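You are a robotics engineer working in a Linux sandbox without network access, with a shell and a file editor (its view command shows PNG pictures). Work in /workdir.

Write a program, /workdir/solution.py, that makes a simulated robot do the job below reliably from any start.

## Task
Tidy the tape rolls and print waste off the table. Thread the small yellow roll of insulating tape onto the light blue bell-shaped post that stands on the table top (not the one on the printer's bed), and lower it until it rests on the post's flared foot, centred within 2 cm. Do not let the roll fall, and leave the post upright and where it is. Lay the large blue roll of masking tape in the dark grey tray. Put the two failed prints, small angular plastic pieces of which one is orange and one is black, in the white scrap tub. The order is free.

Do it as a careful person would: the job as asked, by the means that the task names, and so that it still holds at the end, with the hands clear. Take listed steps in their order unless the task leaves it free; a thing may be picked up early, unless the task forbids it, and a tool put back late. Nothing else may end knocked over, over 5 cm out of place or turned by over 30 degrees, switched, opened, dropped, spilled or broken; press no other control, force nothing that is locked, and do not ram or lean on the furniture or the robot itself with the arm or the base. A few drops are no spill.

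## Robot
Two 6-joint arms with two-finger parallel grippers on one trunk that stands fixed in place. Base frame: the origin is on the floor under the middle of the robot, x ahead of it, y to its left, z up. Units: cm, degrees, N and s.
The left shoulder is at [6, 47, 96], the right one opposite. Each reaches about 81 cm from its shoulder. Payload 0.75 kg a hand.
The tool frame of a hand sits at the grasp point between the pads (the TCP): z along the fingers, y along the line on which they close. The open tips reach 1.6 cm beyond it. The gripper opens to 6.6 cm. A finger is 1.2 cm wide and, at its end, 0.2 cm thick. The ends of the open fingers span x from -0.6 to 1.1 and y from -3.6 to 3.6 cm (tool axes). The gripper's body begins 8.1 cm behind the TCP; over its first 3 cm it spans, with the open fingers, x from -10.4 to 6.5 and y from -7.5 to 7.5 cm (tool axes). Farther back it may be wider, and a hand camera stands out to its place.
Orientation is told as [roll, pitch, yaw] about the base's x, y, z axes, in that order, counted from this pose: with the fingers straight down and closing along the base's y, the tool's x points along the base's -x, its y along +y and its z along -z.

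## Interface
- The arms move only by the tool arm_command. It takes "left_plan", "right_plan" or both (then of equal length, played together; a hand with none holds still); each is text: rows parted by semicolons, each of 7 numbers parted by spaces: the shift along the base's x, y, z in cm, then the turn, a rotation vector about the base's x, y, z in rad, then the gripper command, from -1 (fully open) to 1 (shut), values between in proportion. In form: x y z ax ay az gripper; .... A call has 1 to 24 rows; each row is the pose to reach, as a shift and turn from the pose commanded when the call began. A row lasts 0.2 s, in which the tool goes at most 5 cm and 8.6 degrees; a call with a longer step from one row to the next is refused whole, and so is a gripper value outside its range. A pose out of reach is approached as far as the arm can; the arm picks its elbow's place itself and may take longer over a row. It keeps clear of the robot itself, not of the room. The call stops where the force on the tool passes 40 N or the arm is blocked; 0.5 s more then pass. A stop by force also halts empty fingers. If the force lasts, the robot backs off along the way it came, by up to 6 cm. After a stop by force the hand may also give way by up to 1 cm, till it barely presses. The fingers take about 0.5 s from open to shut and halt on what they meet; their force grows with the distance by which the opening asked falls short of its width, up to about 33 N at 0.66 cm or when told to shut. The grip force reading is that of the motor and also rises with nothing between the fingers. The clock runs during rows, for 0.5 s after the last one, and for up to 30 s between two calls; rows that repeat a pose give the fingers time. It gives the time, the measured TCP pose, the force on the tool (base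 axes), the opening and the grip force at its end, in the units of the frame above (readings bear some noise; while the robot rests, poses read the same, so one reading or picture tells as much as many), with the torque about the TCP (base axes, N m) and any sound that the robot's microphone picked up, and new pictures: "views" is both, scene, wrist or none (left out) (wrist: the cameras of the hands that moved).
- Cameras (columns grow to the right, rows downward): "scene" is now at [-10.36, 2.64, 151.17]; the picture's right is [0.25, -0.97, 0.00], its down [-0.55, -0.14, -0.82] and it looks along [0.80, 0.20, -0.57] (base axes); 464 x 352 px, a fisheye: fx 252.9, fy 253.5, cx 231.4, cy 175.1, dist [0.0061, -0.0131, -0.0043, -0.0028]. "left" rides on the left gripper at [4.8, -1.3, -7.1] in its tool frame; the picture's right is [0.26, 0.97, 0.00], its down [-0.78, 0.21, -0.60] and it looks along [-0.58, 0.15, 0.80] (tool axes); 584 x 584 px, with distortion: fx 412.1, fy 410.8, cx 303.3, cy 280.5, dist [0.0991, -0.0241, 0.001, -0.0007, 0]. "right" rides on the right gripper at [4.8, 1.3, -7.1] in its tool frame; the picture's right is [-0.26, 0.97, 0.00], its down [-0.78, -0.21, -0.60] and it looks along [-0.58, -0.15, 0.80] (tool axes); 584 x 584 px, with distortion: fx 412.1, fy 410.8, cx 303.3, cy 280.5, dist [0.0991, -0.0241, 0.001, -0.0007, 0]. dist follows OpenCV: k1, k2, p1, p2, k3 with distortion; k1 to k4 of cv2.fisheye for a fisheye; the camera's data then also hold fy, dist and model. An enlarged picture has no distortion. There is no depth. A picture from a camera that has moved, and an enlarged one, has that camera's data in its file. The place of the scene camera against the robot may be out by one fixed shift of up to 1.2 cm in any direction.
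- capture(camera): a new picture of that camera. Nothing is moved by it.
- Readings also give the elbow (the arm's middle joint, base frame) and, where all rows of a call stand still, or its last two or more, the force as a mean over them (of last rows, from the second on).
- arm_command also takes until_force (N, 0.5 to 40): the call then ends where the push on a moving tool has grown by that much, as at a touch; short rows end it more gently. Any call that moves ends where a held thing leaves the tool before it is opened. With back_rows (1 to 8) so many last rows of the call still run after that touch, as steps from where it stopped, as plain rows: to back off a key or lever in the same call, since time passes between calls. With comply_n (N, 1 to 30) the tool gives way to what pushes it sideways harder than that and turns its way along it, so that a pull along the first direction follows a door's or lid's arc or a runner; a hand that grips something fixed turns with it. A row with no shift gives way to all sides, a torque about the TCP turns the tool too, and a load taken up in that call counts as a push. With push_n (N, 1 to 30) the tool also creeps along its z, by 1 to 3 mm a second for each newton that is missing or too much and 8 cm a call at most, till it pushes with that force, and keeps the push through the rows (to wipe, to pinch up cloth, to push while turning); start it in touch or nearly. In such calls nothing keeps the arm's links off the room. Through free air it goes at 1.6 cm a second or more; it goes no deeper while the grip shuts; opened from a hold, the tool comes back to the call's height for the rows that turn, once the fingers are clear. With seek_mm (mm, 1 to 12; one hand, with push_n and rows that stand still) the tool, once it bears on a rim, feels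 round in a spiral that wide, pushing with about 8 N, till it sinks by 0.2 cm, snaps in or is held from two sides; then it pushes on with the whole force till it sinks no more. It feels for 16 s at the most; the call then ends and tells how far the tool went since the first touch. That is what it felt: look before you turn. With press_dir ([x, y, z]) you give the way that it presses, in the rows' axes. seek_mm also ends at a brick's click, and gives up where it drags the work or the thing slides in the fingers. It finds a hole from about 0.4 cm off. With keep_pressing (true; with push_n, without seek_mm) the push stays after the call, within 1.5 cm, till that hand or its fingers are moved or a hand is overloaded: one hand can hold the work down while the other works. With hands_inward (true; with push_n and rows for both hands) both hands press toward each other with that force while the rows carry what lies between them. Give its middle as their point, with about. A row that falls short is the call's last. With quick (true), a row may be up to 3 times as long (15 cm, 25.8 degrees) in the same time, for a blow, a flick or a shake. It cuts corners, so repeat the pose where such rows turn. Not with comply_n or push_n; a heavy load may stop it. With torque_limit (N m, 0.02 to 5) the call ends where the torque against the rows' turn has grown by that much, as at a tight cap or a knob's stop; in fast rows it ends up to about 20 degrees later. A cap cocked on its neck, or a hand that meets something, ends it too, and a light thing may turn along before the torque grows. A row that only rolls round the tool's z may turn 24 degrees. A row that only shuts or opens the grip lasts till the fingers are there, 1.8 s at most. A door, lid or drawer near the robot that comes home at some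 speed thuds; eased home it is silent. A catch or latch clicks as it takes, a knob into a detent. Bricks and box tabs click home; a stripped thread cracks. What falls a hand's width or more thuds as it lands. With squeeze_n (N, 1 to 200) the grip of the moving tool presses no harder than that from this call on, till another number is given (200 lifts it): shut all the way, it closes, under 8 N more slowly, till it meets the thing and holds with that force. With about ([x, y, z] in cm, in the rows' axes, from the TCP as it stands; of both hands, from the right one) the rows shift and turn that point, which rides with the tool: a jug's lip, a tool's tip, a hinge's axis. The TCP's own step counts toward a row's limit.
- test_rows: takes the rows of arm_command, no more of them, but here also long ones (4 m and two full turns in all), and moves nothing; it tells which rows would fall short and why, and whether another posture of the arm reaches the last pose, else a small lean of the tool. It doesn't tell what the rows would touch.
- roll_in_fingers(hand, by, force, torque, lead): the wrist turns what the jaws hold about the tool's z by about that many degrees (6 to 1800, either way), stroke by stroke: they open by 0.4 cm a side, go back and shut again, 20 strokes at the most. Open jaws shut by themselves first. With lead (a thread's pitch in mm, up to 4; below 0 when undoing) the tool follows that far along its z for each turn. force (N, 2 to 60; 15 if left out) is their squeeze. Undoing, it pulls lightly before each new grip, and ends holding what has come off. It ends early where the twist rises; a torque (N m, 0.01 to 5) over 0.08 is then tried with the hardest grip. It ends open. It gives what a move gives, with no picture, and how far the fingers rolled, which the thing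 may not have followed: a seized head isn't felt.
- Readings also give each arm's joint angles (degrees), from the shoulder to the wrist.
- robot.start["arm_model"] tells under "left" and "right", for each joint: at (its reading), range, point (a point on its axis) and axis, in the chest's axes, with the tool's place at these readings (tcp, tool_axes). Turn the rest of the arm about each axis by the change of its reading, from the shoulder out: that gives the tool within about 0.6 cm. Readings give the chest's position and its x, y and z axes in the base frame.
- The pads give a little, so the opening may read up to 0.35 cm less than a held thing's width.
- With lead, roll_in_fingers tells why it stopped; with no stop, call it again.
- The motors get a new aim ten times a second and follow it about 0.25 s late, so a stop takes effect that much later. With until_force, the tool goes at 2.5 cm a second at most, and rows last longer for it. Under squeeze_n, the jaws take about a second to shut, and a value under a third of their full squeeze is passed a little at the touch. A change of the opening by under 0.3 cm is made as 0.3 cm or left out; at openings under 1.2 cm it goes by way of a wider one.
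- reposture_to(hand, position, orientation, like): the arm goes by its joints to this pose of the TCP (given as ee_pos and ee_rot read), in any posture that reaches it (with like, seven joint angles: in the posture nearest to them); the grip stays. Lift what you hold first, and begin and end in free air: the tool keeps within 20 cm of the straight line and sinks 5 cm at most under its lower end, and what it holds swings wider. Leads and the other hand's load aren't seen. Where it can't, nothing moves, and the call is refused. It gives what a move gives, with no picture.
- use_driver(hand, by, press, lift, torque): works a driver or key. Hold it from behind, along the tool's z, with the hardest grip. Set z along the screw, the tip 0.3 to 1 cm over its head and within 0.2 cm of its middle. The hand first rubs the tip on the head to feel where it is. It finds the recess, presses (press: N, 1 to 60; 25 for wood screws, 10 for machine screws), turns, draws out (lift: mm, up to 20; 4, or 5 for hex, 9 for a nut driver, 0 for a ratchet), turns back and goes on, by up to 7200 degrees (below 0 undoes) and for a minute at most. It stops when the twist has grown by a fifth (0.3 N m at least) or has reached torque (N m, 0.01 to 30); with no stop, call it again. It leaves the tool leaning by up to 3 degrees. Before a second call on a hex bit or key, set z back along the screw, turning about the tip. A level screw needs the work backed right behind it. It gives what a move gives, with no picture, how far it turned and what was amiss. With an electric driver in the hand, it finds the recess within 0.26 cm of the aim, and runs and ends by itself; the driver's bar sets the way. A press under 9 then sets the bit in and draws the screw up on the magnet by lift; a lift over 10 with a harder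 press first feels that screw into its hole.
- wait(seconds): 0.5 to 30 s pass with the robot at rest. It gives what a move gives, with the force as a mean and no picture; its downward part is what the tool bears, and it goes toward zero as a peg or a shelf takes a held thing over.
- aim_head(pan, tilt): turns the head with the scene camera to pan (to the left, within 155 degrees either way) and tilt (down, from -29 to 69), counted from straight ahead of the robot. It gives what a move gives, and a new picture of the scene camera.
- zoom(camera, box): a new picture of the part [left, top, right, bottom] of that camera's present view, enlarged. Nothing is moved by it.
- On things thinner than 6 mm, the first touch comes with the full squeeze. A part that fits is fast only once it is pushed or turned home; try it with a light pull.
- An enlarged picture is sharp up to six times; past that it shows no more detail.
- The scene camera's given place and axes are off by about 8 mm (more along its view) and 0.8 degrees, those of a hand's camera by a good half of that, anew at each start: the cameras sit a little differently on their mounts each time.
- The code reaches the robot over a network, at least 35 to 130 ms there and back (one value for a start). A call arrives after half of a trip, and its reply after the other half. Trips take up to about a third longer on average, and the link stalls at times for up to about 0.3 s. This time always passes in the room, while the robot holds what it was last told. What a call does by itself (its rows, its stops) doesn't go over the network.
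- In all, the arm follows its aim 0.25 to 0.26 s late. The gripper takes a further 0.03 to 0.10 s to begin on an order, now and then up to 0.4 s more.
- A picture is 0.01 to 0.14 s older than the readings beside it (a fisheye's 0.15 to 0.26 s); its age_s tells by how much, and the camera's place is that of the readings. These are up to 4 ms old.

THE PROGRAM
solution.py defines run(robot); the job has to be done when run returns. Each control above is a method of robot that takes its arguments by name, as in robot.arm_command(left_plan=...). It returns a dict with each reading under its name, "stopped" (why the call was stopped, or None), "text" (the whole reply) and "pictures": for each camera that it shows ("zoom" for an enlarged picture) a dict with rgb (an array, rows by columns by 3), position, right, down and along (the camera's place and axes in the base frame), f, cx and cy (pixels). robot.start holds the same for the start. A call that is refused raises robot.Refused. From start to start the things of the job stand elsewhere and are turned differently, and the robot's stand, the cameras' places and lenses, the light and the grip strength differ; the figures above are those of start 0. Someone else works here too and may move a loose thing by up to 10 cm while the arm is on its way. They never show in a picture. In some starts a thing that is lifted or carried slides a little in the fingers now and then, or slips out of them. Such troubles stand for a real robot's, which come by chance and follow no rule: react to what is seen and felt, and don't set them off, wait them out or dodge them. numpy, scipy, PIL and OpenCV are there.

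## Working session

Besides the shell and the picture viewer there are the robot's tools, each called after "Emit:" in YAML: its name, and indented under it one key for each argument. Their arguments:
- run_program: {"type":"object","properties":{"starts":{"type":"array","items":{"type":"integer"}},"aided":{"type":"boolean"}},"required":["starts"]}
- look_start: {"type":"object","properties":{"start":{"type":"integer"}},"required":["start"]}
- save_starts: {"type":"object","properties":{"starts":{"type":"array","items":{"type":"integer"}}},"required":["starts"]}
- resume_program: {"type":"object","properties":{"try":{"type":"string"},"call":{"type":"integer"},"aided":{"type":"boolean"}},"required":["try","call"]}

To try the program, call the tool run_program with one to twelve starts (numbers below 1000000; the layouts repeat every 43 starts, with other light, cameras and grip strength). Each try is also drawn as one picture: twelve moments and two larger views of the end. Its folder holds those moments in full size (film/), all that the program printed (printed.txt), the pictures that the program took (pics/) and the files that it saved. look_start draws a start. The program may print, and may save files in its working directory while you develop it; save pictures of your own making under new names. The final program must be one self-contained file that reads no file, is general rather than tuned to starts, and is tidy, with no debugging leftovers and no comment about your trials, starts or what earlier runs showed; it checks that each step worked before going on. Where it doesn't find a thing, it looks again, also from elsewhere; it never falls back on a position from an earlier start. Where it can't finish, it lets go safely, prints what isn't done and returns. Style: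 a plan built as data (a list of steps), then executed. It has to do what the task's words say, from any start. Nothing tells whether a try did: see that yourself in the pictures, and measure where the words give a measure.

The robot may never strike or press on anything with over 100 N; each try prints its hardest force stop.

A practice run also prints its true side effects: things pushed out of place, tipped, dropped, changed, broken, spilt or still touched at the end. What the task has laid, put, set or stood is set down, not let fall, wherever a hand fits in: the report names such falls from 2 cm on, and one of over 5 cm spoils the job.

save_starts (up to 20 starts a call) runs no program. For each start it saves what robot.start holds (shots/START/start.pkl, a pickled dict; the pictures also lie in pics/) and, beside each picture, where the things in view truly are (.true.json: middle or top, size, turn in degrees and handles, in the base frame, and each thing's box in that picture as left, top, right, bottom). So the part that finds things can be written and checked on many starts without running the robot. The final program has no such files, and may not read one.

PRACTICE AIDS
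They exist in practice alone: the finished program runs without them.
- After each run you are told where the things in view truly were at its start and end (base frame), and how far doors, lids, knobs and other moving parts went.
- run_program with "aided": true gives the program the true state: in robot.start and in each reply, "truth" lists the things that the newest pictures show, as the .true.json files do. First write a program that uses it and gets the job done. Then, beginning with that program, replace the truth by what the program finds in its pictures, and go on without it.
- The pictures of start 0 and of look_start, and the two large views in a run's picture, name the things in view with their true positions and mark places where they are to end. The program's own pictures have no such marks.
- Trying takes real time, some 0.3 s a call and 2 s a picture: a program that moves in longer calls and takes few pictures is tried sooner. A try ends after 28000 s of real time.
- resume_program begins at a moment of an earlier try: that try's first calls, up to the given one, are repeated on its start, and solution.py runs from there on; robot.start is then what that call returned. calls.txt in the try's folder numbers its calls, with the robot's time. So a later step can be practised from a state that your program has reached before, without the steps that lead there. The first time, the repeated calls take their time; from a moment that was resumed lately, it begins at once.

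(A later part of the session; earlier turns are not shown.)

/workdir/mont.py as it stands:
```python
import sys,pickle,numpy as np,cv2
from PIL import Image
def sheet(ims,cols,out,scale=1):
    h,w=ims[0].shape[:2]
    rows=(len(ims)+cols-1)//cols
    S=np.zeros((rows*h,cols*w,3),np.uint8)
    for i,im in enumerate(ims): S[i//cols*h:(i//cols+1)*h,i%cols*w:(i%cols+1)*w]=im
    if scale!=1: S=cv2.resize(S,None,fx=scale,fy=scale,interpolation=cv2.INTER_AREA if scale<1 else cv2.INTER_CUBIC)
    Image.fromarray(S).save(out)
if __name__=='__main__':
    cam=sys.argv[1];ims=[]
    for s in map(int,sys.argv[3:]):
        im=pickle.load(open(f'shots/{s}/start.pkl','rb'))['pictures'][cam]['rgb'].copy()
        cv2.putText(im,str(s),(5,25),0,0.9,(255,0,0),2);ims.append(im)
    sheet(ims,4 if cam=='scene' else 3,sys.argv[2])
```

View /workdir/v/tubs023.png

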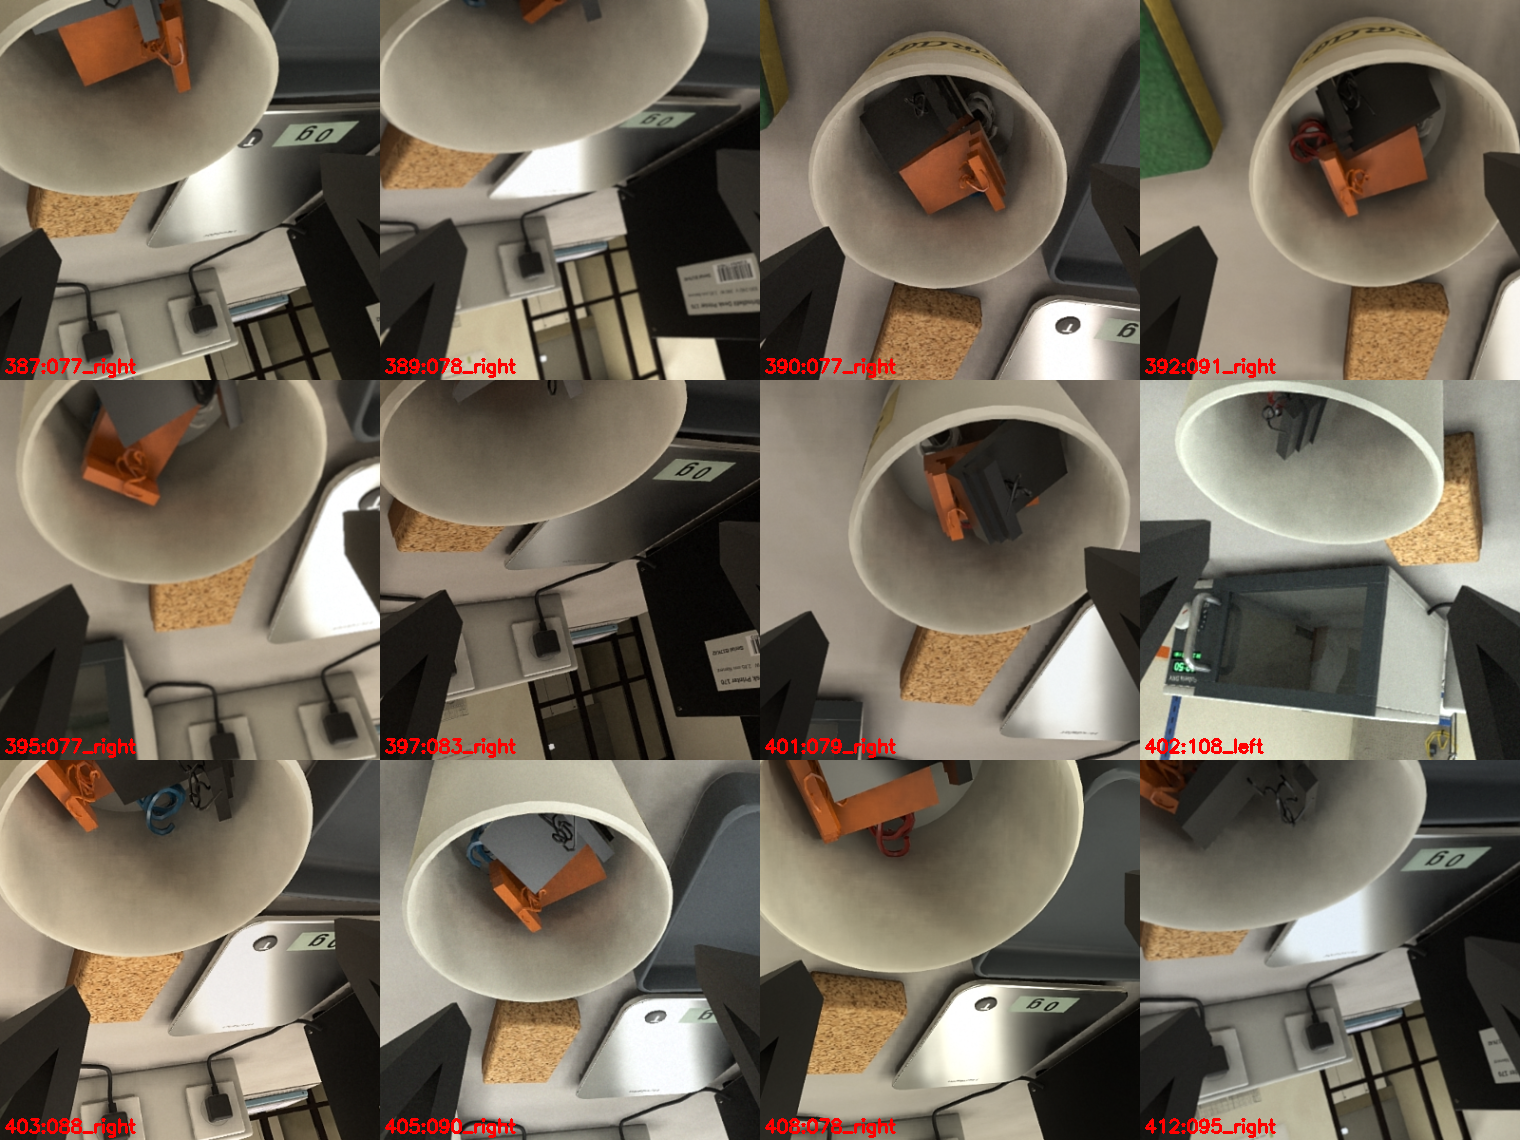

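```bash
cd /workdir && ls runs/023_start397/pics/*.png | xargs -n1 basename | sed -n 14,46p | tr '\n' ' '; echo; ls runs/023_start402/pics/*.png | xargs -n1 basename | sed -n 24,52p | tr '\n' ' '; echo;  ls runs/023_start403/pics/*.png | xargs -n1 basename | sed -n 7,20p | tr '\n' ' '; python - <<'E'
import glob,cv2,json,numpy as np
from mont import sheet
def hands(s,a,b):
    return [f for f in sorted(glob.glob(f'runs/023_start{s}/pics/*.png')) if f.endswith(('left.png','right.png')) and a<=int(f.split('/')[-1][:3])<=b]
def tile(f):
    im=cv2.resize(cv2.imread(f)[...,::-1].copy(),(250,250),interpolation=cv2.INTER_AREA)
    cv2.putText(im,f.split('start')[1][:3]+':'+f.split('/')[-1][:-4],(4,244),0,0.5,(255,0,0),2); return im
F=hands(397,36,46)[-3:]+hands(397,80,89)[-3:]+hands(402,63,73)[-3:]+hands(402,104,112)[-2:]+hands(402,90,95)[-1:]+hands(403,13,32)[:6]
top=[tile(f) for f in F]
while len(top)%6: top.append(np.zeros((250,250,3),np.uint8))
A=np.vstack([np.hstack(top[i:i+6]) for i in range(0,len(top),6)])
rows=[]
for s,a,b in ((392,4,18),(405,43,55),(412,4,18)):
    Z=sorted(glob.glob(f'runs/023_start{s}/pics/*_zoom.png'))
    def strip(n):
        fs=[f for f in Z if int(f.split('/')[-1][:3])>=n][:3]
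        im=np.hstack([cv2.resize(cv2.imread(f)[...,::-1],(250,190),interpolation=cv2.INTER_AREA) for f in fs]).copy()
        cv2.putText(im,f'{s}:{n}',(4,16),0,0.5,(255,0,0),2); return im
    rows.append(np.hstack([strip(a),strip(b)]))
cv2.imwrite('v/rest023.png',np.vstack([A]+rows)[...,::-1])
E
cmp solution.py runs/023_start412/solution.py && cmp solution.py runs/022_start372/solution.py && echo unchanged
```

```text
025_zoom.png 027_right.png 029_right.png 032_right.png 039_right.png 042_right.png 044_right.png 047_zoom.png 048_zoom.png 049_zoom.png 052_right.png 054_right.png 057_right.png 060_right.png 061_zoom.png 065_right.png 068_right.png 069_zoom.png 071_right.png 073_right.png 075_right.png 083_right.png 085_right.png 087_right.png 090_zoom.png 091_zoom.png 092_zoom.png 095_left.png 097_left.png 099_left.png 103_left.png 106_left.png 110_left.png 
054_left.png 056_left.png 059_left.png 066_left.png 069_left.png 071_left.png 074_zoom.png 075_zoom.png 076_zoom.png 079_left.png 081_left.png 084_left.png 087_left.png 091_left.png 093_left.png 094_zoom.png 096_left.png 099_left.png 101_left.png 108_left.png 110_left.png 113_zoom.png 114_zoom.png 115_zoom.png 118_left.png 120_left.png 122_left.png 126_left.png 129_left.png 
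006_zoom.png 009_left.png 011_left.png 014_left.png 019_right.png 021_right.png 024_right.png 027_right.png 031_right.png 034_right.png 035_zoom.png 037_right.png 039_right.png 042_right.png unchanged
```

View /workdir/v/rest023.png

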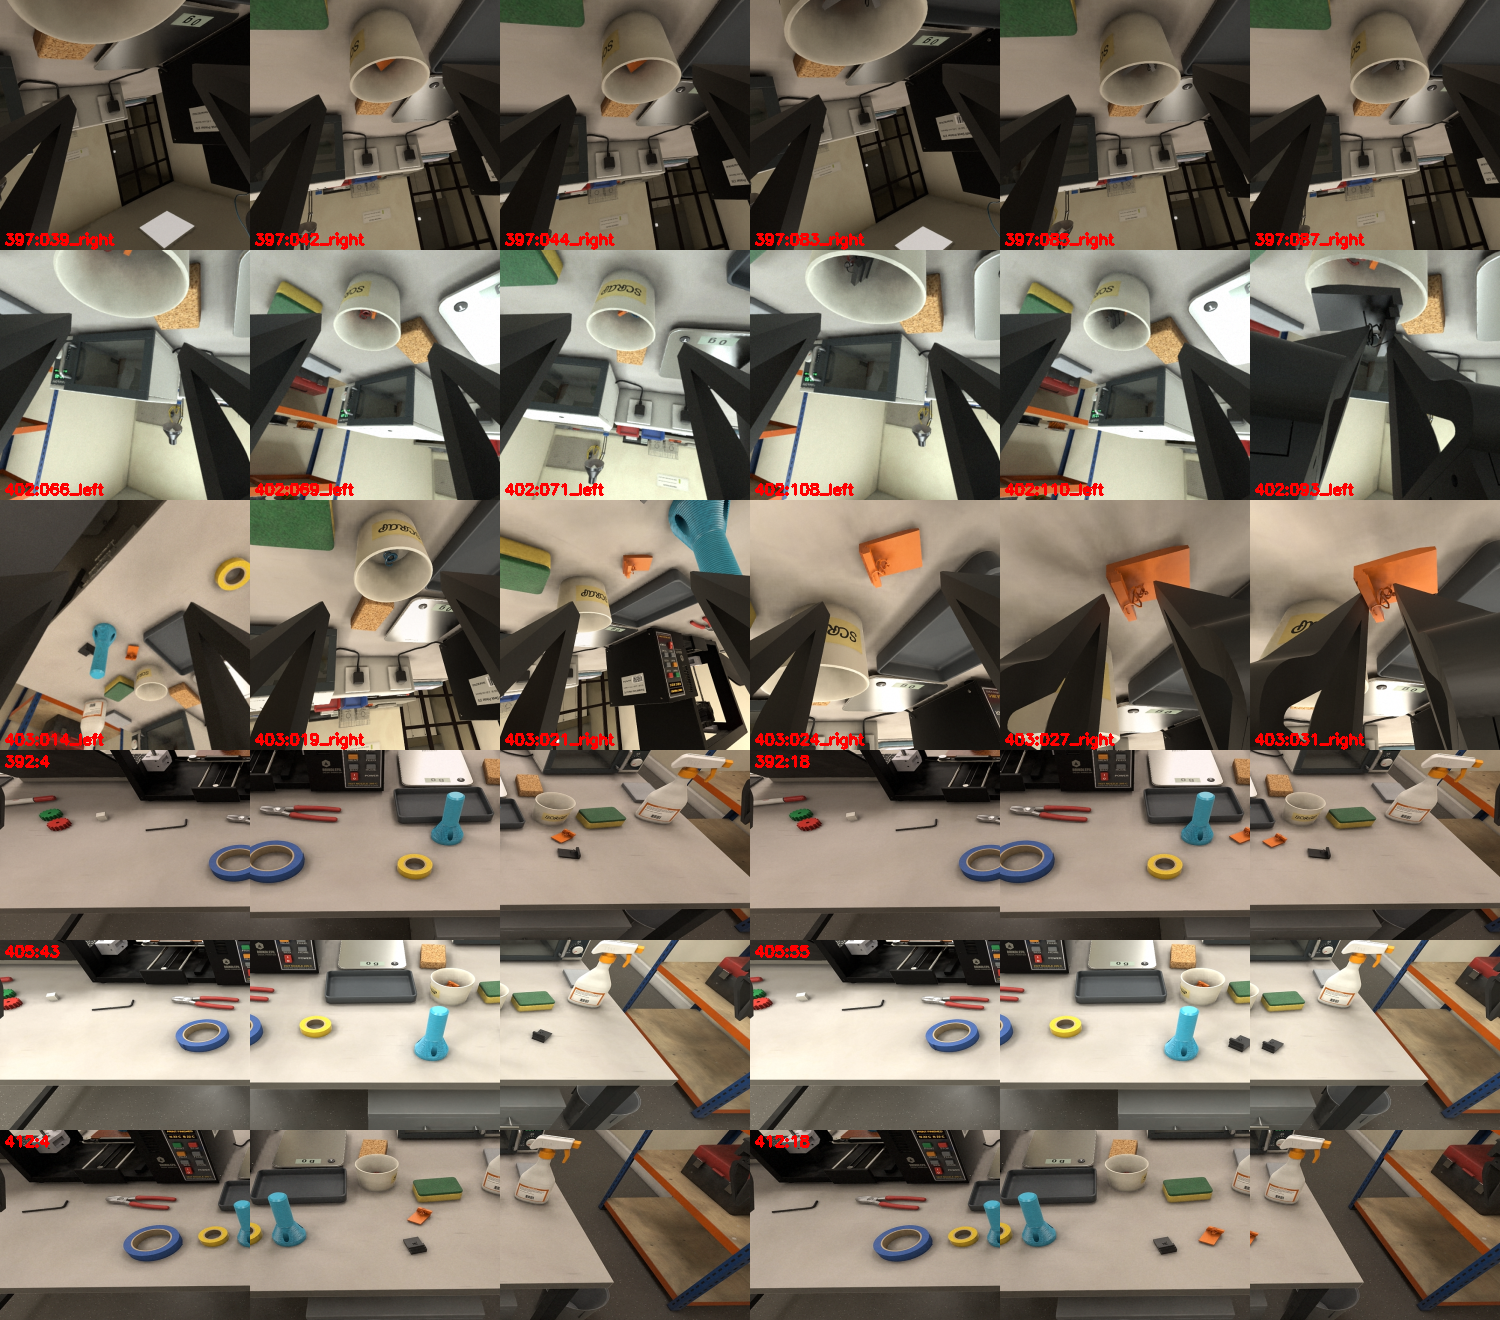

